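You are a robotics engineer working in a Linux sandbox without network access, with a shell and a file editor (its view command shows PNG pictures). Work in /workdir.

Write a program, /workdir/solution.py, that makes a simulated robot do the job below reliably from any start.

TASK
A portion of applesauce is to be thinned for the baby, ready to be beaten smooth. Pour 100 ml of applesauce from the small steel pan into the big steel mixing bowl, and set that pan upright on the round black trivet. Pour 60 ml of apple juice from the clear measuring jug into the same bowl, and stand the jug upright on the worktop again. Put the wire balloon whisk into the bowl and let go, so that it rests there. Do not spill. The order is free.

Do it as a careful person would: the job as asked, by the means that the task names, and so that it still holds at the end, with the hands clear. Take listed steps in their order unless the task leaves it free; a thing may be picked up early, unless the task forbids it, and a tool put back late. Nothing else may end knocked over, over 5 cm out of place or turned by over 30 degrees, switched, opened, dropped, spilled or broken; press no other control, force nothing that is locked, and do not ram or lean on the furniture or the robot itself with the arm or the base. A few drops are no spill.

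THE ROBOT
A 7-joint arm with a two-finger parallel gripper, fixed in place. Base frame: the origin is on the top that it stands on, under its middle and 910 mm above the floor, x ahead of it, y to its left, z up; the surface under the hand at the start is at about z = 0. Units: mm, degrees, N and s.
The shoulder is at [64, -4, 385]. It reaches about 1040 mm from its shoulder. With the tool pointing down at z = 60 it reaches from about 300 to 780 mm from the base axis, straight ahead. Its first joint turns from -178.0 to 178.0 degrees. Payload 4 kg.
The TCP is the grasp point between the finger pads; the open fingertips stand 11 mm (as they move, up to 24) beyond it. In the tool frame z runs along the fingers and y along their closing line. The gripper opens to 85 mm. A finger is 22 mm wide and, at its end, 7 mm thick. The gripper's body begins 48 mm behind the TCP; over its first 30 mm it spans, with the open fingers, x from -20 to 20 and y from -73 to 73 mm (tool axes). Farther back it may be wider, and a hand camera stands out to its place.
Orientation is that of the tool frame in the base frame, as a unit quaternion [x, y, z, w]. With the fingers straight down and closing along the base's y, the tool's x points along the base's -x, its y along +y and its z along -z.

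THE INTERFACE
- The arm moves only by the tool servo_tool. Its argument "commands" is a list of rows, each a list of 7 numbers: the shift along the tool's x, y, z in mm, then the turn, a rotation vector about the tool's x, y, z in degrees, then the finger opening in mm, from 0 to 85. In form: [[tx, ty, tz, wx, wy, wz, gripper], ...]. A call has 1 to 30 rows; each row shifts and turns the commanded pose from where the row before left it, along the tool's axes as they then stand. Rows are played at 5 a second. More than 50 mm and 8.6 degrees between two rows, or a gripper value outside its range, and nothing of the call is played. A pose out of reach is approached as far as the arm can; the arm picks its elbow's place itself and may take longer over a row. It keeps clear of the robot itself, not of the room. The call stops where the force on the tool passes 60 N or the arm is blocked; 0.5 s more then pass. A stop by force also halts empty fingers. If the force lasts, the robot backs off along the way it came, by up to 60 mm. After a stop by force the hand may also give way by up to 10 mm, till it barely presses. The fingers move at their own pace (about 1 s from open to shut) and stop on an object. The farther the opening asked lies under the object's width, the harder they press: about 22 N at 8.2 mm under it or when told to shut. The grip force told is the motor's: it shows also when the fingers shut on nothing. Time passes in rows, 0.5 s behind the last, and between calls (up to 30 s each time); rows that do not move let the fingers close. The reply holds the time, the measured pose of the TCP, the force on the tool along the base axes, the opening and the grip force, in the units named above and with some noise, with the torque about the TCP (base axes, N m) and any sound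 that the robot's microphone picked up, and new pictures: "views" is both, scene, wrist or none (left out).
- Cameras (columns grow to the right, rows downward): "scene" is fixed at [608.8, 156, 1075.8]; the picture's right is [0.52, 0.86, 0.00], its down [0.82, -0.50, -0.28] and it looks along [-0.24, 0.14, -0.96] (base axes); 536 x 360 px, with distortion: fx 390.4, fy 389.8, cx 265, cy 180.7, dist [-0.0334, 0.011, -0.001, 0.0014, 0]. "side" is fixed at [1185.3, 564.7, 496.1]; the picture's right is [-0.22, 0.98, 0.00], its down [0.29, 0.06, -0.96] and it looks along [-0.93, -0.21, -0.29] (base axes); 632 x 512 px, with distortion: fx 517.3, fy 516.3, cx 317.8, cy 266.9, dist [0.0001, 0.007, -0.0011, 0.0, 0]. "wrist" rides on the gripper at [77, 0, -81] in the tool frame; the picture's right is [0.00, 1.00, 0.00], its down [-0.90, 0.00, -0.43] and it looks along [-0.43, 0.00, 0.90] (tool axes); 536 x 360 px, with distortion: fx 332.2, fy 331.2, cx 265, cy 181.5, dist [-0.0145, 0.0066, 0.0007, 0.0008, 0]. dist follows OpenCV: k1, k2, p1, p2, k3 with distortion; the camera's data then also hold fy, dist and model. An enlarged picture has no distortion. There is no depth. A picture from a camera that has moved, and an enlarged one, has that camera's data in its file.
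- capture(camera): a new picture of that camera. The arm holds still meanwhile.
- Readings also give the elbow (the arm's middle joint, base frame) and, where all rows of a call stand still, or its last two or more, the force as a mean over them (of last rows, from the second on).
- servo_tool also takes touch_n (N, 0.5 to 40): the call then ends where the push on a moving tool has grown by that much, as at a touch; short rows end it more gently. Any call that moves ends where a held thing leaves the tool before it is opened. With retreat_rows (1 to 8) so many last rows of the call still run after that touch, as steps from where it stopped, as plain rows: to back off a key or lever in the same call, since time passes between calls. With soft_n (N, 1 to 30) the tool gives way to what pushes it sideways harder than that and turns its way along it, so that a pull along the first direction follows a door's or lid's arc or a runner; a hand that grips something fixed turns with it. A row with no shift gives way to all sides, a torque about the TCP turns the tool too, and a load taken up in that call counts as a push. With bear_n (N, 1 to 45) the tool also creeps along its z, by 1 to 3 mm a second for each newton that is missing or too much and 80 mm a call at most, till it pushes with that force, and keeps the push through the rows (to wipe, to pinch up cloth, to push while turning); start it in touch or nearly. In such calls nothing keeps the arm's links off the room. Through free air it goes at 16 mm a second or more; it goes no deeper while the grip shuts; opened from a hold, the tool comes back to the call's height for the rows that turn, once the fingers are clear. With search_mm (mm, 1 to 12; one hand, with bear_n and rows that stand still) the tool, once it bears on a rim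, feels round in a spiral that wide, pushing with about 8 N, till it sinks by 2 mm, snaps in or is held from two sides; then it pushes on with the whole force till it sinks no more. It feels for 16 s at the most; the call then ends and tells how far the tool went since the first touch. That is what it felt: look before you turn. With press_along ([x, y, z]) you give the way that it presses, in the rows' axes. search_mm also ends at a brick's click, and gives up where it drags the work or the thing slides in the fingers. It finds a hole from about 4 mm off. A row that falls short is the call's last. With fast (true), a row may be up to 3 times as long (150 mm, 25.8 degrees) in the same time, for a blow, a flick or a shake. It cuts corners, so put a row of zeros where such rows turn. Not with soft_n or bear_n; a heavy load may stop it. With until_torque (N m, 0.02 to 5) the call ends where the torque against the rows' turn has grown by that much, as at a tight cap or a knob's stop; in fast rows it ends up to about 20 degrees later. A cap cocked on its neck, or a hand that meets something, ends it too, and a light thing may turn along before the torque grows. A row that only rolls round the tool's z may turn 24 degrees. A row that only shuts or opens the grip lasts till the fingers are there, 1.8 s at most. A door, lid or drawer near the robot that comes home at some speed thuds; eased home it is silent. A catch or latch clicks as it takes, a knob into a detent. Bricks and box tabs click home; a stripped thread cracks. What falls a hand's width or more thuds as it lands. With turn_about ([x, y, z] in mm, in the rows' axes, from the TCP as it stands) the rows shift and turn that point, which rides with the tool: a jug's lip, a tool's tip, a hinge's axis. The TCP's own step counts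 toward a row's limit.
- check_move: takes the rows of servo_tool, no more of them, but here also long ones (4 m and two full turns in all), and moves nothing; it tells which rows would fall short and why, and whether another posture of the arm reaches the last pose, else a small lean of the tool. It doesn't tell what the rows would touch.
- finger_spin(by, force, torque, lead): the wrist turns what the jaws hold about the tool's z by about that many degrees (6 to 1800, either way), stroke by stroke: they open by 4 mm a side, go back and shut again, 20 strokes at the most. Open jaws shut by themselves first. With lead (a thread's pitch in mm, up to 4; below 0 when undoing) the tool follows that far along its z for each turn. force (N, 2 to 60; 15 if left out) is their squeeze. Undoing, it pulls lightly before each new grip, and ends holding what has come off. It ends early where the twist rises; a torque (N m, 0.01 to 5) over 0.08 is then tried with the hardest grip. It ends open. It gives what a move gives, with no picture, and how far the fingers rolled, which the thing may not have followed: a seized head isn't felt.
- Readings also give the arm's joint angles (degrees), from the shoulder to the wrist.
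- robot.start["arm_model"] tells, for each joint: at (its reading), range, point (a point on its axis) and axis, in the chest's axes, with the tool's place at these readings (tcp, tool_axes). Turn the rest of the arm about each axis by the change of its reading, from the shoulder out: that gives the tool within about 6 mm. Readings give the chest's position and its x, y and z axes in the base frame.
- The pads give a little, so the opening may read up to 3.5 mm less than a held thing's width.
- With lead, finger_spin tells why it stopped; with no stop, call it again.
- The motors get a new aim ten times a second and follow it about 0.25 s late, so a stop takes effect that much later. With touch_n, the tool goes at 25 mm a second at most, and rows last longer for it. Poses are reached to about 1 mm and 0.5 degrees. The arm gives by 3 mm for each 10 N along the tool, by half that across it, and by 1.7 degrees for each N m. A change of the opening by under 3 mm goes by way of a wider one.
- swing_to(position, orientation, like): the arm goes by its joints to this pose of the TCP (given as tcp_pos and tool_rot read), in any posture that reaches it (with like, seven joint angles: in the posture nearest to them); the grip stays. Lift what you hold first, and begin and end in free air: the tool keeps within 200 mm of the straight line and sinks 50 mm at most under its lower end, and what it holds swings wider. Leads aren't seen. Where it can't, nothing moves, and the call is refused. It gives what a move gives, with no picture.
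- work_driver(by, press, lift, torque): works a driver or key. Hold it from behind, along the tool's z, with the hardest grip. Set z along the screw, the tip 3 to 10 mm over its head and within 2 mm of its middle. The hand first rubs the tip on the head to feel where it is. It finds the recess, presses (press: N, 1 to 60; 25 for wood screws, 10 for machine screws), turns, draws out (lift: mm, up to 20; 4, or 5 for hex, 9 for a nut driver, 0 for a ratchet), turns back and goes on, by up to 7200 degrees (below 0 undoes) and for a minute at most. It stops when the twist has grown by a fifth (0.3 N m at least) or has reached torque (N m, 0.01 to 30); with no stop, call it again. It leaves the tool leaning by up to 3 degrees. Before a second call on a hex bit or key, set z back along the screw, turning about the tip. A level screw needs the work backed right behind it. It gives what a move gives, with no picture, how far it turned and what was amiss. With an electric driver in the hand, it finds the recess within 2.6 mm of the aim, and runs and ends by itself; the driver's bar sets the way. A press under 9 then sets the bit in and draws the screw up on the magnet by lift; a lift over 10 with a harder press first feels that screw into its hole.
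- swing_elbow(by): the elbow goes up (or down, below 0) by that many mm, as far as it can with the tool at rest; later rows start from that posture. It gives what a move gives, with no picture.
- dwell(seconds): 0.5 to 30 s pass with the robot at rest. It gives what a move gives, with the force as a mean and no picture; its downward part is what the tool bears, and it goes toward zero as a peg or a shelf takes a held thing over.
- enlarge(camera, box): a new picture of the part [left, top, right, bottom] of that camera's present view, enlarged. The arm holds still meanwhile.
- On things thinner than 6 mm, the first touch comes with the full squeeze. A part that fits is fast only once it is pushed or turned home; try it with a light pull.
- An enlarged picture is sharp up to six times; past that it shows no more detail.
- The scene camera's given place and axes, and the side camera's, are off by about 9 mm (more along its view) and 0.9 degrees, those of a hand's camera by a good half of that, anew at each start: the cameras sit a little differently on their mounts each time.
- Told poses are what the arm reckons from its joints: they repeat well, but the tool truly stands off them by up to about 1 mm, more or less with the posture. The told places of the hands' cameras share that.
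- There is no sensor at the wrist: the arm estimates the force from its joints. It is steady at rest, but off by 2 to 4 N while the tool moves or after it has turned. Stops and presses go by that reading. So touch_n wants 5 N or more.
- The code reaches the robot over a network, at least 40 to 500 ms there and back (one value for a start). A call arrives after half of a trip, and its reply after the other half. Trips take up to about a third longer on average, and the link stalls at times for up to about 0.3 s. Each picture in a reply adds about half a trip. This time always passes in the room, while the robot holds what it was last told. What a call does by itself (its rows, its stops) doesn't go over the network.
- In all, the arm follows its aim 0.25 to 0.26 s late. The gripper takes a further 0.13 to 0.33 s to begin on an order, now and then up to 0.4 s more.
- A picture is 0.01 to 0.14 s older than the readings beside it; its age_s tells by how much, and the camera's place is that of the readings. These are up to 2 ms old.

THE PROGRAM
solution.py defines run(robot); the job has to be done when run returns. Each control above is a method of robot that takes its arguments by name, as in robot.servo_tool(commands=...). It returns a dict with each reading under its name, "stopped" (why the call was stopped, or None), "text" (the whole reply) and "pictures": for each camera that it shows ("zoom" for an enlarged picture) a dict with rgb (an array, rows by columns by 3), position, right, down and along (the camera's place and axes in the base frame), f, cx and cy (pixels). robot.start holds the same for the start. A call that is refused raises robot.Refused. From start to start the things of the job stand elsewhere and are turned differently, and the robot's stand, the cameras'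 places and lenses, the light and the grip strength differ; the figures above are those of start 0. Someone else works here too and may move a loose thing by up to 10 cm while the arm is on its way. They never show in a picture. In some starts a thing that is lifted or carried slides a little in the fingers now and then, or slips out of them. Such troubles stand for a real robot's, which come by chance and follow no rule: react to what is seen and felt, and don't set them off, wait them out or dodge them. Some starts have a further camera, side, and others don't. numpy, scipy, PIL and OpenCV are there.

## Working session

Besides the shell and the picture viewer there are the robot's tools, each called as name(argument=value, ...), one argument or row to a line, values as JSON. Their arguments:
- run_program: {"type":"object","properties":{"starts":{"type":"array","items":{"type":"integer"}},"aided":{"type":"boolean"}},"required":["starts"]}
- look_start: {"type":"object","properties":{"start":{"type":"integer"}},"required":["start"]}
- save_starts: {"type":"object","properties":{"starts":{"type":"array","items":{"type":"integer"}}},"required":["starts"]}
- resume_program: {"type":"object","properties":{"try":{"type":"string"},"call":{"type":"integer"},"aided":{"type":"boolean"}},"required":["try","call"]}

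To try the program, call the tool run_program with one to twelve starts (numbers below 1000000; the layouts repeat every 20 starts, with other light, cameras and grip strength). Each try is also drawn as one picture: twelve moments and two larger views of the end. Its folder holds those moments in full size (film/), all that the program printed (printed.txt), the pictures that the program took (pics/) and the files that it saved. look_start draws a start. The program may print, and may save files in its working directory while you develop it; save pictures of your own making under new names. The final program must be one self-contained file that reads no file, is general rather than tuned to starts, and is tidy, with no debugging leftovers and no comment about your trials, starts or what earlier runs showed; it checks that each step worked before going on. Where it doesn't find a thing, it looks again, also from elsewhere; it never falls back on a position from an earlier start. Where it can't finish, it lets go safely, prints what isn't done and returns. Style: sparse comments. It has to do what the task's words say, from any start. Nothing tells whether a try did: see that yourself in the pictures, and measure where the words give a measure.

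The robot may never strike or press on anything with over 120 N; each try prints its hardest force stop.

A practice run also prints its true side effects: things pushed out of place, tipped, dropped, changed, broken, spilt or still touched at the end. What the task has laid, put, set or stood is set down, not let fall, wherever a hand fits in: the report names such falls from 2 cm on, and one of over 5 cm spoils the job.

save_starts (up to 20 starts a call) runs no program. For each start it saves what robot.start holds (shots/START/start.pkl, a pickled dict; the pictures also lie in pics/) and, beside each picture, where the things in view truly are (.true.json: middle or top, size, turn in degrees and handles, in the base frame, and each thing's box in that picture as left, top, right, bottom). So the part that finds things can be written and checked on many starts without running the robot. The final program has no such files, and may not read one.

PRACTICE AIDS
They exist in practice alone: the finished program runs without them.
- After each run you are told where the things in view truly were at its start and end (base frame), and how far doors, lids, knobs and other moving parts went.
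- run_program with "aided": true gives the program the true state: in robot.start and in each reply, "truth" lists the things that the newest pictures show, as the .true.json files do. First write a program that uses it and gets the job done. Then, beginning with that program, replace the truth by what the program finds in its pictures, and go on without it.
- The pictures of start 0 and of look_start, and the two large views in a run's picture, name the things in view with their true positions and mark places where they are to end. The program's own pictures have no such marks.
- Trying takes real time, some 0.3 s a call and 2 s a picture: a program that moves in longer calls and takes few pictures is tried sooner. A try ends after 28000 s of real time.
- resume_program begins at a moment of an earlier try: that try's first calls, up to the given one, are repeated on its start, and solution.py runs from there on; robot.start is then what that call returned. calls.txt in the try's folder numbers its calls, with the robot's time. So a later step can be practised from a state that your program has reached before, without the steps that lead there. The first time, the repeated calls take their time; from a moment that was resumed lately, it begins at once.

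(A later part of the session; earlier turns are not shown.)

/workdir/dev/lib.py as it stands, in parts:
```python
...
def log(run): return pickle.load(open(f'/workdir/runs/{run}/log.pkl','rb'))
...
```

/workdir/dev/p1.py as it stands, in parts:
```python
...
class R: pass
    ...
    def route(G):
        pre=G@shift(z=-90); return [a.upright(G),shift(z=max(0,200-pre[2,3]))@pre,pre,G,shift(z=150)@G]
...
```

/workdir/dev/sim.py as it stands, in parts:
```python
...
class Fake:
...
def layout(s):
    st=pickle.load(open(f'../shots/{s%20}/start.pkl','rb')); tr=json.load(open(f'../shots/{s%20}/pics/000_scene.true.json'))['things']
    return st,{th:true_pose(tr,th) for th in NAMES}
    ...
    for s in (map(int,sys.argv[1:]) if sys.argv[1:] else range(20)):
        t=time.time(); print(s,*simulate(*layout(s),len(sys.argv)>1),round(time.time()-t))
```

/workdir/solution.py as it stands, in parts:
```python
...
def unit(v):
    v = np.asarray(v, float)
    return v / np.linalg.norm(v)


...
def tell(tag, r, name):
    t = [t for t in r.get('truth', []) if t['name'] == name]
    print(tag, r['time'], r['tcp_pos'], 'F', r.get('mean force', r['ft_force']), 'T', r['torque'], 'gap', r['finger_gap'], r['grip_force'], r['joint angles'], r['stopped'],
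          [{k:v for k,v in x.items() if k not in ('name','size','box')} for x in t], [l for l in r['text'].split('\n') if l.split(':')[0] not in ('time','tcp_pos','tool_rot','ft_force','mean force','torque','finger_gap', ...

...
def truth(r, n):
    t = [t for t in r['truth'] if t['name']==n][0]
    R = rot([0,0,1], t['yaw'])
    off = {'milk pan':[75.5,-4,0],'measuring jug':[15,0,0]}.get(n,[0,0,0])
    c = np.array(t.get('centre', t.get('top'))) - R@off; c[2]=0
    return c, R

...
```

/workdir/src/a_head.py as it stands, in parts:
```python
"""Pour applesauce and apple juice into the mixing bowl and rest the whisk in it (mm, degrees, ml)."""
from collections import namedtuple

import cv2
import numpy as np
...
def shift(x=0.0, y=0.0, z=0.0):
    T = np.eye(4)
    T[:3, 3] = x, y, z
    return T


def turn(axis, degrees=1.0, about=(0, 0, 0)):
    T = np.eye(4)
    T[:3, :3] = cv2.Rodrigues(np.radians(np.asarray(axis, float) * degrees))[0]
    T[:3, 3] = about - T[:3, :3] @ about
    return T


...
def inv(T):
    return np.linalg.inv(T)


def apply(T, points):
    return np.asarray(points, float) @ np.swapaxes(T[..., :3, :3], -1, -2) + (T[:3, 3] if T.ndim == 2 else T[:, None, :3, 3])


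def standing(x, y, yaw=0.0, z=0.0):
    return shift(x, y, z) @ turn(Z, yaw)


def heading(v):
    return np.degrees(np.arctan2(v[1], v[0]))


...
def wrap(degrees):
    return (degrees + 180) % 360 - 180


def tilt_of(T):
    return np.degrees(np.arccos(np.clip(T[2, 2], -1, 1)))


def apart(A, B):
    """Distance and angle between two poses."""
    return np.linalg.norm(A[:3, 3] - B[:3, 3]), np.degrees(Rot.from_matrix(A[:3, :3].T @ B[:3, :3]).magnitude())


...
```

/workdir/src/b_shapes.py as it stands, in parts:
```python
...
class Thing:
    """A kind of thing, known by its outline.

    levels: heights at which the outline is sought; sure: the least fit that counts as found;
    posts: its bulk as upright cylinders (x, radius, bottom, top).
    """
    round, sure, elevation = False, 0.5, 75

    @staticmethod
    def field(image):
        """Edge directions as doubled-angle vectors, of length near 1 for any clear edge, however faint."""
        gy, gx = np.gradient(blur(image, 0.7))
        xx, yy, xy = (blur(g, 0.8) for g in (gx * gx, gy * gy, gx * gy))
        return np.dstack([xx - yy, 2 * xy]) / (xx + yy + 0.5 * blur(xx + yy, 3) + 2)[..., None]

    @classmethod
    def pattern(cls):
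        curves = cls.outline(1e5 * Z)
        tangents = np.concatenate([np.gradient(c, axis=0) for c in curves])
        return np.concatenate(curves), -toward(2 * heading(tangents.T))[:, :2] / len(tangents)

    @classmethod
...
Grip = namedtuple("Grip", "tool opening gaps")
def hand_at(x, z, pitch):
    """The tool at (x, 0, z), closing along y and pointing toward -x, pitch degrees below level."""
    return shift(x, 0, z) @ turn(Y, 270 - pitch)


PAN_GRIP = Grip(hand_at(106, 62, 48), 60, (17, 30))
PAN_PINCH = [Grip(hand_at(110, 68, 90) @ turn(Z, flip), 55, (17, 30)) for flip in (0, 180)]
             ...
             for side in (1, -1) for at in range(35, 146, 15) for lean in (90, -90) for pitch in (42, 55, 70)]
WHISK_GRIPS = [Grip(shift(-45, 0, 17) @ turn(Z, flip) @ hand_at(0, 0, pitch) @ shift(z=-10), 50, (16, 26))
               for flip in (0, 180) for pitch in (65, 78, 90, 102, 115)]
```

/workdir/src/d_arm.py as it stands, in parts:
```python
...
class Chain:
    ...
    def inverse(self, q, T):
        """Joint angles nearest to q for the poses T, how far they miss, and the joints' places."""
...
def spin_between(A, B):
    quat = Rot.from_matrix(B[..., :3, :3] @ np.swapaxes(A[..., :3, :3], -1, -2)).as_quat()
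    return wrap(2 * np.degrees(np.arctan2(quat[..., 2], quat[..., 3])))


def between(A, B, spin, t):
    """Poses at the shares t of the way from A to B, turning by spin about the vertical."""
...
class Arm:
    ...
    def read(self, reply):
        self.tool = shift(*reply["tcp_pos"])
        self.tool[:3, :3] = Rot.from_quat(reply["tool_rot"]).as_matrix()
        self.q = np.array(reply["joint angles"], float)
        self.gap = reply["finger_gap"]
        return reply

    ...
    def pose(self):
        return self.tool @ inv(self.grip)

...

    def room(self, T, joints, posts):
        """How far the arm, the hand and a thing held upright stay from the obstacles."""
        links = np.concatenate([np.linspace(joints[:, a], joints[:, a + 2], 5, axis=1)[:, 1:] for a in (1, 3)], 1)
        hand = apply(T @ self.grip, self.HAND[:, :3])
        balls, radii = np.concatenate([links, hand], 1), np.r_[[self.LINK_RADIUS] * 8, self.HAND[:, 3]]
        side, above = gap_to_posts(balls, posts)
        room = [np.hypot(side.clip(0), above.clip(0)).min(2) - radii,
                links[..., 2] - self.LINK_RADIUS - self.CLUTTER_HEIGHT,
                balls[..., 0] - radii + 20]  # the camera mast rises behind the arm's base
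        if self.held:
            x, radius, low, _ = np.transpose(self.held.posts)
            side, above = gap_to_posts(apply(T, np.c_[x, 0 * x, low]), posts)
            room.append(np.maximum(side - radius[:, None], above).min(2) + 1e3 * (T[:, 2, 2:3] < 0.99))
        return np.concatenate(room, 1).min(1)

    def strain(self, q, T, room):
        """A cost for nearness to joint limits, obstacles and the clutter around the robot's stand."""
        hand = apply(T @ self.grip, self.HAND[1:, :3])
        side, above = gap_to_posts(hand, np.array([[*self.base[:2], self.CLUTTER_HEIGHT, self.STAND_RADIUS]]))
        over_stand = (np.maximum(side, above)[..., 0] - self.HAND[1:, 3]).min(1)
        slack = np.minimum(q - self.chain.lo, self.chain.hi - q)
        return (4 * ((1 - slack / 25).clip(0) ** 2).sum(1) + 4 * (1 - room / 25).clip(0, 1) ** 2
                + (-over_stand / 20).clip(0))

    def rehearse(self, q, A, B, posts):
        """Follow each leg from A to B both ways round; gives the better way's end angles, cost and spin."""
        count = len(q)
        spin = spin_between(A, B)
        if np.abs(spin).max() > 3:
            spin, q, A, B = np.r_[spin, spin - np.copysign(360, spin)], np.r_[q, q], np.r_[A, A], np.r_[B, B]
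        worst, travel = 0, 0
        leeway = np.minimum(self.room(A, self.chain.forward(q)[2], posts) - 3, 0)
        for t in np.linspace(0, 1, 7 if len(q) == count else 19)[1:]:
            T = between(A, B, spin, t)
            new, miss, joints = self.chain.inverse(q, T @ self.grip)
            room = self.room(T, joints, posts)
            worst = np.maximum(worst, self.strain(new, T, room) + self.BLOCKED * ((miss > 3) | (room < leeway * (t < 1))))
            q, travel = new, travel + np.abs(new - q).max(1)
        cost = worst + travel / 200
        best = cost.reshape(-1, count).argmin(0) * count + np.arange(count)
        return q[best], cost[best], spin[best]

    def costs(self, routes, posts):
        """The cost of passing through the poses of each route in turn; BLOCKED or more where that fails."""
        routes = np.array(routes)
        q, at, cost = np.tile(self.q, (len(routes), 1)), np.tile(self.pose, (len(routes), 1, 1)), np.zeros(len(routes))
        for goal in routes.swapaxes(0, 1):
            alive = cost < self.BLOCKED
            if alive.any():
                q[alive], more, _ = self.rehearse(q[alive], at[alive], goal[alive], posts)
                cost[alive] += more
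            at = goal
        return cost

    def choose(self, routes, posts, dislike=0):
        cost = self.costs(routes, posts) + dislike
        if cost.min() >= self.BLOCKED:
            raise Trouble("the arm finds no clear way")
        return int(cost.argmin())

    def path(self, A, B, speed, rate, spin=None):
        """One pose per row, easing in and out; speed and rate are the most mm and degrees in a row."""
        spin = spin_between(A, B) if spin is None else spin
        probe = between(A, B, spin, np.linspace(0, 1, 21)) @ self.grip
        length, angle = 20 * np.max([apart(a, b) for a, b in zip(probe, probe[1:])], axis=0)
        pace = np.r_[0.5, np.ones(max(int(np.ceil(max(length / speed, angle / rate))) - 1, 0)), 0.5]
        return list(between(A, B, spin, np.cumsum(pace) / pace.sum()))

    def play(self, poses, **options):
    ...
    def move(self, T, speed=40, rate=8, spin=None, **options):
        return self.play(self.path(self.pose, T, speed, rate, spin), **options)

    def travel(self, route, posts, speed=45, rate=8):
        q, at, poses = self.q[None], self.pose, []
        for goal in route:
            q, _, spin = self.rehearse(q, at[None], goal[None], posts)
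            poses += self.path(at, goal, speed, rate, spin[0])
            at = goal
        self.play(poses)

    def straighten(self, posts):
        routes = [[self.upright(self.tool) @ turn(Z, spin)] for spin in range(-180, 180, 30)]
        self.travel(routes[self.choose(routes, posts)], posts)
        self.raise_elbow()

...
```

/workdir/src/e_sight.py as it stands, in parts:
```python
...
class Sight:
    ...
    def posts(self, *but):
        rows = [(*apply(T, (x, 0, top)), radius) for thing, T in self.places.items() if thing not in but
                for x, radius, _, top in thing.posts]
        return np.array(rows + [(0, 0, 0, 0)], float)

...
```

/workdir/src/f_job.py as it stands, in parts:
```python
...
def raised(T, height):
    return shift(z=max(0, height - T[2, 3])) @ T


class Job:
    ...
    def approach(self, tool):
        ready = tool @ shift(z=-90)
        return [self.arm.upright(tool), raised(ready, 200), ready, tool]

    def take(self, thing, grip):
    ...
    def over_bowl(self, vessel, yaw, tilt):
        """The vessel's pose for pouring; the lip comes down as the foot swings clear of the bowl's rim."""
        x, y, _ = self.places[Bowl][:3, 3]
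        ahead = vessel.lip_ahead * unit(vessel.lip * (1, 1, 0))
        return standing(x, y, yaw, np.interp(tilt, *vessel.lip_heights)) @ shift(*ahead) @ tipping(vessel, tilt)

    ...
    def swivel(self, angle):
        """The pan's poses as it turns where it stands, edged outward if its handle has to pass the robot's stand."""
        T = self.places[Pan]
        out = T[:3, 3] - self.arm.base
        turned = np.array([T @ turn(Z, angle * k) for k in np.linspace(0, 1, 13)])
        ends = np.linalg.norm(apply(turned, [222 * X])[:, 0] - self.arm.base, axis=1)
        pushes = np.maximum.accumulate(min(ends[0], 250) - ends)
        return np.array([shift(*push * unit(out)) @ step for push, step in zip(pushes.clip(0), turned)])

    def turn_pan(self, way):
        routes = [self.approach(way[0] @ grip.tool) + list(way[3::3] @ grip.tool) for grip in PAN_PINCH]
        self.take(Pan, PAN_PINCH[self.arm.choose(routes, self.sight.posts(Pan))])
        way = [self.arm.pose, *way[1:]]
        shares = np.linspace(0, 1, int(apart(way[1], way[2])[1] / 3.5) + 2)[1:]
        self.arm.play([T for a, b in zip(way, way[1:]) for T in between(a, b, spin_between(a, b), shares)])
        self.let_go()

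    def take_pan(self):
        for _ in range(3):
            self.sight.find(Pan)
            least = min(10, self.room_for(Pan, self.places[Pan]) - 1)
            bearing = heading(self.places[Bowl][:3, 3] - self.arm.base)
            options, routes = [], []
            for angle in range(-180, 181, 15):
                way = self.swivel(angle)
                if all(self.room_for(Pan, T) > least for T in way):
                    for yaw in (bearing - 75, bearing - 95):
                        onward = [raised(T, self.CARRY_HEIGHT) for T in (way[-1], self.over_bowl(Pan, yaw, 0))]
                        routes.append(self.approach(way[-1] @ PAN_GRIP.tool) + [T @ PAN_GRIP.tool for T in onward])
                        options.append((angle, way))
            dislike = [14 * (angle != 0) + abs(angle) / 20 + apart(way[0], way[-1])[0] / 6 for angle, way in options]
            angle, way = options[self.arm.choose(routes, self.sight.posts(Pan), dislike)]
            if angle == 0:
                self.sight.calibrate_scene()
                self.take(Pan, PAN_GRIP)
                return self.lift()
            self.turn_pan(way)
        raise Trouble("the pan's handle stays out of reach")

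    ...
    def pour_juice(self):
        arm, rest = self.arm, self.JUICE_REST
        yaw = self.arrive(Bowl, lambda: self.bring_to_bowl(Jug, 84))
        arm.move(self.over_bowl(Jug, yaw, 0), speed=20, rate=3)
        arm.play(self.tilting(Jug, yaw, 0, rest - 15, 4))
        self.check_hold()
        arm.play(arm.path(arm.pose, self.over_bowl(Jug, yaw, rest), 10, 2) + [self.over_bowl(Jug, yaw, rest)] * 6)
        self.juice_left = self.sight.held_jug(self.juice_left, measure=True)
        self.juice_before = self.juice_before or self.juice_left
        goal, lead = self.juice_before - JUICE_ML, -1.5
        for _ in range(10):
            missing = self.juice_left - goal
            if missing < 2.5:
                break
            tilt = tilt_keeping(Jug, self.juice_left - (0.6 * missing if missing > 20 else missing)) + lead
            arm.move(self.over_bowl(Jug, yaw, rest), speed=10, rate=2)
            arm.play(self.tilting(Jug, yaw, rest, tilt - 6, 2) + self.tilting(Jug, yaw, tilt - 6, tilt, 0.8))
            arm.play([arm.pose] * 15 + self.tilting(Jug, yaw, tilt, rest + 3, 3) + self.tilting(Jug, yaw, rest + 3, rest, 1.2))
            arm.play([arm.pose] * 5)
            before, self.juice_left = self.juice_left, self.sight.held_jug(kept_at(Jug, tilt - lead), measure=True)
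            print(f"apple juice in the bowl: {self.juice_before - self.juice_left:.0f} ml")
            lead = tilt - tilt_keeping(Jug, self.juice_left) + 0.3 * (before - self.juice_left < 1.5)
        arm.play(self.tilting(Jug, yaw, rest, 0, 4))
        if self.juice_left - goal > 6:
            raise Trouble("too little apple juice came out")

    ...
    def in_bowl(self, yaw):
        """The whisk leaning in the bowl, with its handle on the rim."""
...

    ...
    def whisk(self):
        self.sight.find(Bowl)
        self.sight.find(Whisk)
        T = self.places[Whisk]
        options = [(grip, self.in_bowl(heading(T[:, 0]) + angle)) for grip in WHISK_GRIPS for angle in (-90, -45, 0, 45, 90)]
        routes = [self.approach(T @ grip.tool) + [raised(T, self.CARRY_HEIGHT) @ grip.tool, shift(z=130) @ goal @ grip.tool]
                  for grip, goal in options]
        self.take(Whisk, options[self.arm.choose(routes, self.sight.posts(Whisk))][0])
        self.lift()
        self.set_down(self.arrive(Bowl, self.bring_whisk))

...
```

```bash
cd /workdir && python3 - <<'E'
import re
p='src/f_job.py'; s=open(p).read()
s=s.replace("""                        onward = [raised(T, self.CARRY_HEIGHT) for T in (way[-1], self.over_bowl(Pan, yaw, 0))]
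""","""                        onward = [raised(T, self.CARRY_HEIGHT) for T in (way[-1], self.over_bowl(Pan, yaw, 0))]
                        onward += [self.over_bowl(Pan, yaw, tilt) for tilt in (34, 68)]
""")
open(p,'w').write(s)
E
cd dev; export OMP_NUM_THREADS=1 OPENBLAS_NUM_THREADS=1; python3 sim.py 7 9 1 | sed 's/  */ /g' | cut -c1-900
python3 - <<'E'
from sim import *
st,W=layout(1)
r=Fake(st,W); j=Job(r); j.places.update(W); j.places[Pan]=standing(130,610,-100,18); j.places[Jug]=standing(368,615,180)
T=W[Whisk]
for g in WHISK_GRIPS:
    rt=j.approach(T@g.tool)
    print([j.arm.costs([rt[:k]],j.sight.posts(Whisk)).round(1) for k in (1,2,3,4)], [j.arm.costs([rt+[raised(T,170)@g.tool, shift(z=130)@j.in_bowl(heading(T[:,0])+a)@g.tool]],j.sight.posts(Whisk)).round(1) for a in (-90,-45,0,45,90)])
E
```

```text
7 369s J3max89 P90@172[ 19 44 16 131 -61 13 45] put@97[ 48 57 46 110 -62 43 -47] P48@97[ 75 83 65 92 -36 58 -93] put@97[ 75 83 65 92 -36 58 -93] P48@97[ 50 64 16 91 25 54 -143] put@97[ 50 64 16 90 25 54 -143] P90@97[ 25 48 10 109 -18 25 -84] put@82[ 26 50 15 103 -23 29 -94] P48@82[ 51 71 31 76 2 66 -131] put@82[ 51 71 31 75 2 66 -132] P48@82[ 43 68 15 75 18 68 -143] put@82[ 43 69 15 75 18 68 -143] P48@82[ 49 70 28 75 5 66 -134] put@82[ 49 71 28 75 5 66 -134] J70@3[ 52 73 -46 47 57 55 -32] put[325 627]@-113[ 72 75 -23 32 35 92 -143] J72@-113[ 40 60 -49 92 72 42 -53] pour160 put[325 612]@-144[ 54 58 -39 88 67 48 -89] W78@-90[ 51 79 4 37 4 74 -141] put@-75[ 40 47 -21 107 -12 14 -116] ['applesauce: the arm cannot tip the pan over the bowl', 'applesauce: the arm cannot tip the pan over the bowl', 'applesauce: the arm cannot tip the pan over the bowl', 'applesauce: the arm cannot tip the pan o
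9 327s J3max75 P48@79[ 64 81 62 86 -32 66 -105] put@79[ 64 82 61 86 -32 66 -105] P48@79[ 41 66 15 85 18 61 -145] put@79[ 41 66 15 85 18 61 -145] P48@79[ 41 66 15 85 18 61 -145] put@79[ 41 66 15 85 18 61 -145] P48@79[ 41 66 15 85 18 61 -145] put@79[ 41 66 15 85 18 61 -145] P48@79[ 41 66 15 85 18 61 -145] put@79[ 41 66 15 85 18 61 -145] J55@-62[ 49 75 -46 51 66 36 -29] put[360 619]@-76[ 61 56 -22 88 89 26 -94] J72@-76[ 24 73 -66 78 63 53 11] pour160 put[360 604]@180[ 64 64 -32 65 54 64 -108] W78@-90[ 51 79 3 37 5 74 -141] put@-75[ 39 47 -21 107 -11 14 -117] ['applesauce: the arm cannot tip the pan over the bowl', 'applesauce: the arm cannot tip the pan over the bowl', 'applesauce: the arm cannot tip the pan over the bowl', 'applesauce: the arm cannot tip the pan over the bowl', 'applesauce: the arm cannot tip the pan over the bowl', 'Not done: applesauce'] 13
1 174s J3max112 P48@25[ -7 77 -41 70 42 92 165] pour-40 put@-100[ 54 70 -45 131 -28 -65 47] J72@-103[ 36 77 -67 63 73 59 -19] pour160 put[368 615]@180[ 59 69 -46 61 65 71 -109] ['whisk: the arm finds no clear way', 'whisk: the arm finds no clear way', 'whisk: the arm finds no clear way', 'whisk: the arm finds no clear way', 'whisk: the arm finds no clear way', 'Not done: whisk'] 9
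[array([0.2]), array([0.3]), array([0.9]), array([1005.])] [array([1005.]), array([1005.]), array([1005.]), array([1005.]), array([1005.])]
[array([0.3]), array([0.3]), array([0.4]), array([1004.5])] [array([1004.5]), array([1004.5]), array([1004.5]), array([1004.5]), array([1004.5])]
[array([0.3]), array([0.3]), array([0.4]), array([1004.4])] [array([1004.4]), array([1004.4]), array([1004.4]), array([1004.4]), array([1004.4])]
[array([0.3]), array([0.4]), array([0.5]), array([1004.5])] [array([1004.5]), array([1004.5]), array([1004.5]), array([1004.5]), array([1004.5])]
[array([0.3]), array([1006.4]), array([1006.4]), array([1006.4])] [array([1006.4]), array([1006.4]), array([1006.4]), array([1006.4]), array([1006.4])]
[array([1.2]), array([1007.1]), array([1007.1]), array([1007.1])] [array([1007.1]), array([1007.1]), array([1007.1]), array([1007.1]), array([1007.1])]
[array([1.1]), array([1.2]), array([1.3]), array([1005.3])] [array([1005.3]), array([1005.3]), array([1005.3]), array([1005.3]), array([1005.3])]
[array([1.1]), array([1.1]), array([1.2]), array([1005.2])] [array([1005.2]), array([1005.2]), array([1005.2]), array([1005.2]), array([1005.2])]
[array([1.1]), array([1.1]), array([1.2]), array([1005.3])] [array([1005.3]), array([1005.3]), array([1005.3]), array([1005.3]), array([1005.3])]
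[array([1.]), array([1.2]), array([1.7]), array([1005.8])] [array([1005.8]), array([1005.8]), array([1005.8]), array([1005.8]), array([1005.8])]
```

```bash
cd /workdir && python3 - <<'E'
p='src/b_shapes.py'; s=open(p).read()
old=s[s.index("WHISK_GRIPS = "):]
s=s.replace(old,'''WHISK_GRIPS = list(whisk_grips())

''')
s=s.replace('''PAN_GRIP = Grip(''','''def whisk_grips():
    """Grips round the handle, as deep as the fingertips can go without touching the worktop."""
    for x, flip, pitch, lean in product((-45, -110), (0, 180), (66, 78, 90, 102, 114), (0, -10, 10, -20, 20)):
        on_axis = shift(x, 0, 20 + 0.07 * x) @ turn(X, lean) @ turn(Z, flip) @ hand_at(0, 0, pitch)
        depth = min(14, (on_axis[2, 3] - 2.5 - np.abs(on_axis[2, :2]) @ (11, 27)) / -on_axis[2, 2])
        if depth > 5:
            yield Grip(on_axis @ shift(z=depth - 24), 40, (16, 26))


PAN_GRIP = Grip(''')
open(p,'w').write(s)
p='src/a_head.py'; s=open(p).read()
s=s.replace("from collections import namedtuple\n","from collections import namedtuple\nfrom itertools import product\n")
open(p,'w').write(s)
p='src/d_arm.py'; s=open(p).read()
s=s.replace('''        count = len(q)
        spin = spin_between(A, B)
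''','''        count, A, B = len(q), A @ self.grip, B @ self.grip
        spin = spin_between(A, B)
''')
s=s.replace("new, miss, joints = self.chain.inverse(q, T @ self.grip)","new, miss, joints = self.chain.inverse(q, T)")
s=s.replace('''    def room(self, T, joints, posts):''','''    def room(self, tool, joints, posts):''')
s=s.replace("hand = apply(T @ self.grip, self.HAND[:, :3])","hand = apply(tool, self.HAND[:, :3])")
s=s.replace('''        if self.held:
            x, radius''','''        if self.held:
            T = tool @ inv(self.grip)
            x, radius''')
s=s.replace("def strain(self, q, T, room):","def strain(self, q, tool, room):").replace("hand = apply(T @ self.grip, self.HAND[1:, :3])","hand = apply(tool, self.HAND[1:, :3])")
s=s.replace('''    def path(self, A, B, speed, rate, spin=None):
        """One pose per row, easing in and out; speed and rate are the most mm and degrees in a row."""
        spin = spin_between(A, B) if spin is None else spin
        probe = between(A, B, spin, np.linspace(0, 1, 21)) @ self.grip
''','''    @staticmethod
    def path(A, B, speed, rate, spin=None, grip=np.eye(4)):
        """One pose per row, easing in and out; speed and rate are the tool's most mm and degrees in a row."""
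        spin = spin_between(A, B) if spin is None else spin
        probe = between(A, B, spin, np.linspace(0, 1, 21)) @ grip
''')
s=s.replace("self.path(self.pose, T, speed, rate, spin), **options","self.path(self.pose, T, speed, rate, spin, self.grip), **options")
s=s.replace('''        q, at, poses = self.q[None], self.pose, []
        for goal in route:
            q, _, spin = self.rehearse(q, at[None], goal[None], posts)
            poses += self.path(at, goal, speed, rate, spin[0])
            at = goal
        self.play(poses)
''','''        q, at, tools = self.q[None], self.pose, []
        for goal in route:
            q, _, spin = self.rehearse(q, at[None], goal[None], posts)
            tools += self.path(at @ self.grip, goal @ self.grip, speed, rate, spin[0])
            at = goal
        self.play(tools @ inv(self.grip))
''')
open(p,'w').write(s)
p='src/f_job.py'; s=open(p).read()
s=s.replace('''        self.take(Whisk, options[self.arm.choose(routes, self.sight.posts(Whisk))][0])
''','''        dislike = [grip.tool[2, 3] / 4 - grip.tool[0, 3] / 40 + 5 * abs(grip.tool[1, 2]) for grip, _ in options]
        self.take(Whisk, options[self.arm.choose(routes, self.sight.posts(Whisk), dislike)][0])
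''')
s=s.replace("arm.play(arm.path(arm.pose, self.over_bowl(Jug, yaw, rest), 10, 2) + ","arm.play(arm.path(arm.pose, self.over_bowl(Jug, yaw, rest), 10, 2, grip=arm.grip) + ")
open(p,'w').write(s)
E
cd dev; export OMP_NUM_THREADS=1 OPENBLAS_NUM_THREADS=1; python3 sim.py 7 9 1 | sed 's/  */ /g' | cut -c1-900; python3 -c "
from lib import *
print(len(WHISK_GRIPS))"
```

```text
7 248s J3max115 P90@172[ 19 44 16 131 -61 13 45] put@97[ 48 57 46 110 -62 43 -47] P48@97[ 75 83 65 92 -36 58 -93] pour-40 put@-92[ 90 57 15 133 17 -53 -14] J42@3[ 49 72 -11 53 135 -57 -72] put[325 628]@-113[ 62 85 -68 65 121 91 -115] J72@-113[ 34 70 -67 92 86 57 -57] pour160 put[325 613]@-144[ 47 66 -57 88 81 61 -94] W90@-90[ 39 72 -18 56 21 55 33] put@-45[ 16 62 -49 104 15 26 77] [] 11
9 230s J3max71 P48@79[ 64 81 62 86 -32 66 -105] pour-30 put@-4[ 61 82 15 33 130 -92 -49] J55@-62[ 56 74 13 38 129 -59 -98] put[435 619]@-121[ 83 59 30 83 114 -15 -139] J72@-121[ 78 56 35 84 128 -37 -142] pour110 put[435 619]@-84[ 68 62 40 73 118 -56 -95] W90@-90[ 57 72 28 57 147 -57 -119] put@-45[ 43 49 -4 105 124 -40 -42] [] 8
1 182s J3max112 P48@25[ -7 77 -41 70 42 92 165] pour-40 put@-100[ 55 70 -44 131 -28 -64 47] J72@-103[ 36 77 -67 63 73 59 -19] pour160 put[368 615]@180[ 59 69 -46 61 66 72 -110] W90@-80[ 45 73 -14 52 16 56 42] put@-60[ 26 53 -43 106 1 16 69] [] 9
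48
```

```bash
cd /workdir && python3 - <<'E'
p='src/f_job.py'; s=open(p).read()
s=s.replace('''        pushes = np.maximum.accumulate(min(ends[0], 250) - ends)
        return np.array([shift(*push * unit(out)) @ step for push, step in zip(pushes.clip(0), turned)])
''','''        push = max(0, 255 - ends.min()) * (ends.min() < ends[0] - 1)
        return np.r_[[T], shift(*push * unit(out)) @ turned[:-1], [shift(*push * unit(out)) @ turned[-1]]]
''')
s=s.replace('''        turned = np.array([T @ turn(Z, angle * k) for k in np.linspace(0, 1, 13)])''','''        turned = np.array([T @ turn(Z, angle * k) for k in np.linspace(0, 1, 12)])''')
s=s.replace('''np.r_[[T], shift(*push * unit(out)) @ turned[:-1], [shift(*push * unit(out)) @ turned[-1]]]''','''np.r_[[T], shift(*push * unit(out)) @ turned]''')
s=s.replace("options.append((angle, way))","options.append((angle, way, yaw))")
s=s.replace('''            dislike = [14 * (angle != 0) + abs(angle) / 20 + apart(way[0], way[-1])[0] / 6 for angle, way in options]
            angle, way = options''','''            dislike = [14 * (angle != 0) + abs(angle) / 25 + apart(way[0], way[-1])[0] / 3
                       + (wrap(heading(way[-1][:, 0]) - yaw) / 50) ** 4 for angle, way, yaw in options]
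            angle, way, _ = options''')
open(p,'w').write(s)
E
cat > src/z_dev.py <<'E'


# ================================================================ development only
import sys, pickle, time, traceback
np.set_printoptions(precision=1, suppress=True, linewidth=220)
_NAMES = {Bowl: 'steel mixing bowl', Pan: 'milk pan', Jug: 'measuring jug', Whisk: 'whisk', Trivet: 'trivet'}
_KNOWN = ('time', 'tcp_pos', 'tool_rot', 'ft_force', 'mean force', 'torque', 'finger_gap', 'grip_force', 'joint angles', 'elbow', 'chest position', 'chest axes', "joints allow a turn about the tool's z of")


class Spy:
    def __init__(s, robot):
        s.robot, s.start, s.Refused = robot, robot.start, robot.Refused
        s.log = [('start', robot.start)]
        s.n, s.t, s.truth, s.job = 0, 0, {}, None
        s.note(robot.start)

    def note(s, r):
        s.t = r.get('time', s.t)
        for t in r.get('truth', []):
            old = s.truth.get(t['name'])
            held = s.job and s.job.arm.held and _NAMES[s.job.arm.held] == t['name']
            c = lambda t: np.array(t.get('centre', t.get('top')), float)
            if old and not held and np.linalg.norm(c(t) - c(old)) > 2.5:
                print(f"    !! #{s.n} t{s.t:.0f} {t['name']} moved {c(old)} {old.get('yaw')} -> {c(t)} {t.get('yaw')} tilt {t.get('tilt')}")
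            s.truth[t['name']] = dict(t, at=s.n)

    def __getattr__(s, name):
        def call(**k):
            r = getattr(s.robot, name)(**k)
            s.n += 1
            s.note(r)
            who = '>'.join(f.name for f in traceback.extract_stack() if f.name not in ('call', 'wrapped', 'play', 'run', 'attempt', '<module>', 'main', '<lambda>'))
            a = s.job.arm if s.job else None
            s.log.append((who, dict(r, n=s.n, call=name, args=k, grip=a and a.grip.copy(), held=a and a.held and a.held.name,
                                    mounts=s.job and dict(s.job.sight.mounts), places=s.job and {t.name: T for t, T in s.job.places.items()})))
            extra = [l for l in r['text'].split('\n') if l.split(':')[0] not in _KNOWN and 'pics/' not in l and l.strip()]
            if r.get('stopped') or any('heard' in l or 'reach' in l for l in extra):
                print(f"    #{s.n} t{s.t:.0f} {who[-40:]}: {r.get('stopped')} {[l[:110] for l in extra if 'stopped' not in l]} F{r.get('ft_force')}")
            return r
        return call

    def error(s, thing, T):
        t = s.truth.get(_NAMES[thing])
        if not t:
            return ''
        c = np.array(t.get('centre', t.get('top')), float)
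        mid = {Pan: (75.5, -4, 49), Jug: (15, 0, 73), Bowl: (0, 0, 63), Trivet: (0, 0, 18 if 'top' in t else 9), Whisk: (0, 0, 27)}[thing]
        return (f"err {apply(T, mid) - c} yaw {0 if thing.round else wrap(heading(T[:, 0]) - t['yaw']):.1f} tilt {tilt_of(T):.1f}/{t.get('tilt')}"
                + (f" (old {s.n - t['at']})" if t['at'] != s.n else ''))


def trace(spy, owner, name, tell):
    plain = getattr(owner, name)

    def wrapped(*a, **k):
        t0 = time.process_time()
        out = plain(*a, **k)
        print(f"  #{spy.n} t{spy.t:.0f} cpu{time.process_time() - t0:.1f} {name} {tell(out, *a, **k)} q{spy.job.arm.q.round().astype(int)}", flush=True)
        return out
    setattr(owner, name, wrapped)


def make_job(spy):
    return Job(spy)


def run(robot):
    real, sys.stdout = sys.stdout, open('out.txt', 'w')
    spy = Spy(robot)
    try:
        job = spy.job = make_job(spy)
        S, A = job.sight, job.arm
        trace(spy, S, 'find', lambda o, th, *a, **k: f"{th.name} {spy.error(th, S.places[th])}")
        trace(spy, S, 'watch', lambda o, th: f"{th.name} {o} {spy.error(th, S.places[th])}")
        trace(spy, S, 'fit_held', lambda o, *a, **k: f"{o} {spy.error(A.held, A.pose)} gap {A.gap}")
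        trace(spy, S, 'calibrate_scene', lambda o: f"{S.mounts['scene'][:3, 3]}")
        trace(spy, S, 'heap', lambda o, *a: f"{o}")
        trace(spy, job, 'take', lambda o, th, g: f"{th.name} pitch {np.degrees(np.arcsin(-g.tool[2, 2])):.0f} {spy.error(th, A.pose)} gap {A.gap} F {spy.log[-1][1].get('grip_force')}")
        trace(spy, job, 'let_go', lambda o, *a: '')
        trace(spy, job, 'bring_to_bowl', lambda o, *a: f"{o}")
        job.run()
    except Exception:
        traceback.print_exc(file=sys.stdout)
    print('end', spy.n, spy.t)
    sys.stdout.close()
    sys.stdout = real
    pickle.dump(spy.log, open('log.pkl', 'wb'))
    print(''.join(l for l in open('out.txt') if not l.startswith('  '))[-900:])
E
cat > build.sh <<'E'
#!/bin/sh
cd /workdir; cat src/[a-y]_*.py > solution.py
[ "$1" = final ] || cat src/z_dev.py "$@" >> solution.py
python3 -c "import ast;ast.parse(open('/workdir/solution.py').read())" && wc -l solution.py
E
chmod +x build.sh; ./build.sh
cd dev; export OMP_NUM_THREADS=1 OPENBLAS_NUM_THREADS=1; sed -i 's/len(sys.argv)>1)/len(sys.argv) in (2,3,4))/' sim.py; (python3 sim.py 0 1 2 3 4 5 6 7 8 9 > /tmp/a.txt & python3 sim.py 10 11 12 13 14 15 16 17 18 19 > /tmp/b.txt; wait); cat /tmp/a.txt /tmp/b.txt | sed 's/  */ /g' | cut -c1-250
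```

```text
1394 solution.py
0 246s J3max112 P90@-167 put@-77 P48@-77 pour-30 put@-100 J70@52 put[329 631]@-73 J72@-73 pour160 put[329 616]@-144 W90@-90 put@-60 [] 14
1 182s J3max112 P48@25 pour-40 put@-100 J72@-103 pour160 put[368 615]@180 W90@-80 put@-60 [] 7
2 208s J3max112 P48@-103 pour-20 put@-100 J70@-22 put[363 617]@-76 J72@-76 pour160 put[363 603]@180 W90@-90 put@-60 [] 9
3 211s J3max112 P48@-49 pour-30 put@-100 J70@4 put[332 625]@-114 J72@-114 pour160 put[332 610]@-144 W90@-90 put@-60 [] 10
4 184s J3max112 P48@-94 pour-40 put@-100 J72@-91 pour160 put[364 618]@180 W90@-90 put@-45 [] 9
5 210s J3max112 P48@-35 pour-30 put@-100 J70@61 put[390 611]@-158 J72@-158 pour160 put[390 596]@180 W90@-90 put@-60 [] 12
6 204s J3max112 P48@-86 pour-30 put@-100 J70@155 put[369 616]@-137 J72@-137 pour160 put[369 601]@180 W90@-90 put@-60 [] 8
7 252s J3max115 P90@172 put@67 P48@67 pour-30 put@-92 J42@3 put[325 628]@-113 J72@-113 pour160 put[325 613]@-144 W90@-90 put@-45 [] 11
8 246s J3max99 P90@155 put@-85 P48@-85 pour-30 put@-100 J55@-2 put[369 668]@-75 J72@-75 pour160 put[369 653]@180 W90@-90 put@-60 [] 9
9 230s J3max71 P48@79 pour-30 put@-4 J55@-62 put[435 619]@-121 J72@-121 pour110 put[435 619]@-84 W90@-90 put@-45 [] 8
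10 216s J3max119 P48@-10 pour-30 put@-100 J70@46 put[325 629]@-113 J72@-113 pour160 put[325 614]@-144 W90@-78 put@-45 [] 10
11 191s J3max112 P48@-60 pour-30 put@-100 J72@-130 pour160 put[373 618]@180 W90@-86 put@-45 [] 7
12 210s J3max99 P48@-39 pour-30 put@-100 J70@36 put[338 676]@-72 J72@-72 pour160 put[323 661]@-144 W90@-90 put@-60 [] 11
13 207s J3max90 P90@-136 put@-76 P48@-76 pour-20 put@-116 J72@-89 pour-10 put[394 599]@-60 W90@-90 put@-60 [] 11
14 212s J3max112 P48@-67 pour-30 put@-100 J55@76 put[348 621]@-135 J72@-135 pour160 put[348 606]@180 W90@-90 put@-60 [] 12
15 206s J3max112 P48@-101 pour-40 put@-100 J70@156 put[348 622]@-135 J72@-135 pour160 put[363 607]@180 W78@-90 put@-30 [] 8
16 214s J3max99 P90@-180 put@-75 P48@-75 pour-50 put@-100 J72@-111 pour160 put[378 665]@180 W90@-90 put@-60 [] 8
17 215s J3max112 P48@-95 pour-30 put@-100 J70@56 put[361 620]@-76 J72@-76 pour160 put[361 605]@180 W90@-90 put@-60 [] 15
18 210s J3max112 P48@-70 pour-30 put@-100 J70@-24 put[333 625]@-114 J72@-114 pour160 put[333 610]@-144 W90@-90 put@-60 [] 12
19 208s J3max99 P48@-65 pour-30 put@-100 J70@164 put[329 674]@-132 J72@-132 pour160 put[314 659]@-144 W90@-90 put@-45 [] 10
```

```bash
cd /workdir && python3 - <<'E'
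p='src/f_job.py'; s=open(p).read()
s=s.replace('''    def turn_pan(self, way):
        routes = [self.approach(way[0] @ grip.tool) + list(way[3::3] @ grip.tool) for grip in PAN_PINCH]
        self.take(Pan, PAN_PINCH[self.arm.choose(routes, self.sight.posts(Pan))])
''','''    def turn_pan(self, angle):
        """Turn the pan on the worktop by that angle, or by as much of it as one grip allows."""
        options = [(grip, self.swivel(angle * share)) for share in (1, 0.75, 0.5) for grip in PAN_PINCH]
        routes = [self.approach(way[0] @ grip.tool) + list(way[3::3] @ grip.tool) for grip, way in options]
        grip, way = options[self.arm.choose(routes, self.sight.posts(Pan), np.repeat((0, 20, 22), 2))]
        self.take(Pan, grip)
''')
s=s.replace("for angle in range(-180, 181, 15):","for angle in range(-270, 271, 15):").replace("self.turn_pan(way)","self.turn_pan(angle)")
s=s.replace("(wrap(heading(way[-1][:, 0]) - yaw) / 50) ** 4","max(0, wrap(heading(way[-1][:, 0]) - yaw) - 45)")
s=s.replace("            angle, way, _ = options[self.arm.choose(routes, self.sight.posts(Pan), dislike)]","            angle = options[self.arm.choose(routes, self.sight.posts(Pan), dislike)][0]")
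s=s.replace('''    def take_pan(self):
        for _ in range(3):''','''    def take_pan(self):
        for _ in range(4):''')
open(p,'w').write(s)
E
./build.sh; cd dev; export OMP_NUM_THREADS=1 OPENBLAS_NUM_THREADS=1; (python3 sim.py 7 9 8 > /tmp/a.txt & python3 sim.py 0 13 16 > /tmp/b.txt; wait); cat /tmp/a.txt /tmp/b.txt | sed 's/  */ /g' | cut -c1-330
```

```text
1397 solution.py
7 49s J3max84 P90@172[ 19 44 16 131 -61 13 45] ['applesauce: a move fell short', 'CRASH a move fell short'] 4
9 241s J3max117 P90@79[ 22 48 13 111 -25 24 90] put@-71[ 14 58 47 108 -62 45 -2] P48@-71[-29 69 7 73 -31 77 160] pour-40 put@-100[ 49 76 -53 131 -31 -70 57] J55@-62[ 38 90 -87 36 64 62 45] put[360 619]@-76[ 24 76 -69 91 87 36 -18] J72@-76[ 23 76 -71 78 69 57 9] pour160 put[360 604]@180[ 61 66 -39 65 60 67 -110] W90@-90[ 46 70 0 
8 249s J3max115 P90@155[ 26 45 4 122 -11 14 142] put@-70[ 32 64 56 102 -66 54 -17] P48@-70[-16 68 8 75 -40 74 155] pour-40 put@-100[ 53 72 -50 122 -34 -60 58] J55@-2[ 48 80 -46 34 64 44 -29] put[369 668]@-75[ 73 74 -23 42 58 82 -118] J72@-75[ 29 79 -73 66 68 62 15] pour160 put[369 653]@180[ 65 72 -41 49 60 73 -102] W90@-90[ 49 7
0 243s J3max112 P90@-167[ 30 46 14 121 -36 18 28] put@-92[ 5 49 0 104 0 26 82] P48@-92[-32 64 -19 98 -35 40 140] pour-30 put@-100[ 50 75 -52 131 -31 -69 56] J70@52[ 46 83 -73 33 67 67 15] put[329 631]@-73[ 62 71 -45 52 60 84 -134] J72@-73[ 26 76 -71 79 69 57 9] pour160 put[329 616]@-144[ 52 60 -45 87 72 52 -90] W90@-90[ 46 70 0 
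13 207s J3max90 P90@-136[ 13 45 14 124 -39 15 79] put@-76[ 3 50 7 103 -11 28 115] P48@-76[-24 66 -3 81 -34 64 149] pour-20 put@-116[ 57 68 -44 121 -41 -63 44] J72@-89[ 43 70 -39 52 33 51 19] pour-10 put[394 599]@-60[ 28 68 -46 66 31 53 54] W90@-90[ 50 70 11 57 -13 53 51] put@-60[ 25 53 -31 110 -37 16 112] [] 13
16 49s J3max84 P90@-180[ 24 44 10 127 -37 11 19] ['applesauce: a move fell short', 'CRASH a move fell short'] 4
```

```bash
cd /workdir && python3 - <<'E'
p='src/d_arm.py'; s=open(p).read()
s=s.replace('''    def rehearse(self, q, A, B, posts):
        """Follow each leg from A to B both ways round; gives the better way's end angles, cost and spin."""''','''    def rehearse(self, q, A, B, posts, either_way):
        """Follow each leg from A to B, also the long way round if allowed; gives the end angles, cost and spin."""''')
s=s.replace("        if np.abs(spin).max() > 3:\n","        if either_way:\n")
s=s.replace("for t in np.linspace(0, 1, 7 if len(q) == count else 19)[1:]:","for t in np.linspace(0, 1, 7 + int(np.abs(spin).max() / 30))[1:]:")
s=s.replace('''        for goal in routes.swapaxes(0, 1):''','''        for leg, goal in enumerate(routes.swapaxes(0, 1)):''').replace("goal[alive], posts)","goal[alive], posts, leg == 0)")
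old=s[s.index("        q, at, tools = self.q[None]"):s.index("    def straighten")]
s=s.replace(old,'''        spin = self.rehearse(self.q[None], self.pose[None], route[0][None], posts, True)[2][0]
        stops = route @ self.grip
        tools = self.path(self.tool, stops[0], speed, rate, spin)
        for a, b in zip(stops, stops[1:]):
            tools += self.path(a, b, speed, rate)
        self.play(tools @ inv(self.grip))

''')
open(p,'w').write(s)
p='src/f_job.py'; s=open(p).read()
s=s.replace("options.append((angle, way, yaw))","options.append((angle, way))")
s=s.replace(''' / 3
                       + max(0, wrap(heading(way[-1][:, 0]) - yaw) - 45) for angle, way, yaw in options]''',''' / 3 for angle, way in options]''')
s=s.replace("list(way[3::3] @ grip.tool) for grip, way in options]","list(way[2::2] @ grip.tool) for grip, way in options]")
open(p,'w').write(s)
E
./build.sh; cd dev; export OMP_NUM_THREADS=1 OPENBLAS_NUM_THREADS=1; (python3 sim.py 0 1 2 3 4 5 6 7 8 9 > /tmp/a.txt & python3 sim.py 10 11 12 13 14 15 16 17 18 19 > /tmp/b.txt; wait); cat /tmp/a.txt /tmp/b.txt | sed 's/  */ /g' | cut -c1-250
```

```text
1396 solution.py
0 242s J3max112 P90@-167 put@-92 P48@-92 pour-30 put@-100 J70@52 put[329 631]@-113 J72@-113 pour160 put[329 616]@-144 W90@-90 put@-45 [] 9
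1 182s J3max112 P48@25 pour-40 put@-100 J72@-103 pour160 put[368 615]@180 W90@-80 put@-60 [] 7
2 208s J3max112 P48@-103 pour-20 put@-100 J70@-22 put[363 617]@-76 J72@-76 pour160 put[363 603]@180 W90@-90 put@-60 [] 9
3 211s J3max112 P48@-49 pour-30 put@-100 J70@4 put[332 625]@-114 J72@-114 pour160 put[332 610]@-144 W90@-90 put@-60 [] 8
4 185s J3max112 P48@-94 pour-40 put@-100 J72@-91 pour160 put[364 618]@180 W90@-90 put@-45 [] 7
5 210s J3max112 P48@-35 pour-30 put@-100 J70@61 put[390 611]@-158 J72@-158 pour160 put[390 596]@180 W90@-90 put@-60 [] 7
6 204s J3max112 P48@-86 pour-30 put@-100 J70@155 put[369 616]@-137 J72@-137 pour160 put[369 601]@180 W90@-90 put@-60 [] 8
7 253s J3max120 P90@172 put@-83 P48@-83 pour-30 put@-100 J70@3 put[325 627]@-113 J72@-113 pour160 put[325 612]@-144 W90@-90 put@-60 [] 8
8 249s J3max115 P90@155 put@-70 P48@-70 pour-40 put@-100 J55@-2 put[369 668]@-75 J72@-75 pour160 put[369 653]@180 W90@-90 put@-60 [] 8
9 241s J3max117 P90@79 put@-71 P48@-71 pour-40 put@-100 J55@-62 put[360 619]@-76 J72@-76 pour160 put[360 604]@180 W90@-90 put@-60 [] 7
10 216s J3max119 P48@-10 pour-30 put@-100 J70@46 put[325 629]@-113 J72@-113 pour160 put[325 614]@-144 W90@-78 put@-45 [] 10
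11 191s J3max112 P48@-60 pour-30 put@-100 J72@-130 pour160 put[373 618]@180 W90@-86 put@-45 [] 8
12 210s J3max99 P48@-39 pour-30 put@-100 J70@36 put[338 676]@-72 J72@-72 pour160 put[323 661]@-144 W90@-90 put@-60 [] 11
13 207s J3max90 P90@-136 put@-76 P48@-76 pour-20 put@-116 J72@-89 pour-10 put[394 599]@-60 W90@-90 put@-60 [] 10
14 212s J3max112 P48@-67 pour-30 put@-100 J55@76 put[348 621]@-135 J72@-135 pour160 put[348 606]@180 W90@-90 put@-60 [] 10
15 206s J3max112 P48@-101 pour-40 put@-100 J70@156 put[348 622]@-135 J72@-135 pour160 put[363 607]@180 W78@-90 put@-30 [] 7
16 222s J3max116 P90@-180 put@-75 P48@-75 pour-40 put@-100 J72@-111 pour160 put[378 665]@180 W90@-90 put@-60 [] 7
17 215s J3max112 P48@-95 pour-30 put@-100 J70@56 put[361 620]@-76 J72@-76 pour160 put[361 605]@180 W90@-90 put@-60 [] 8
18 210s J3max112 P48@-70 pour-30 put@-100 J70@-24 put[333 625]@-114 J72@-114 pour160 put[333 610]@-144 W90@-90 put@-60 [] 7
19 208s J3max99 P48@-65 pour-30 put@-100 J70@164 put[329 674]@-132 J72@-132 pour160 put[314 659]@-144 W90@-90 put@-45 [] 6
```

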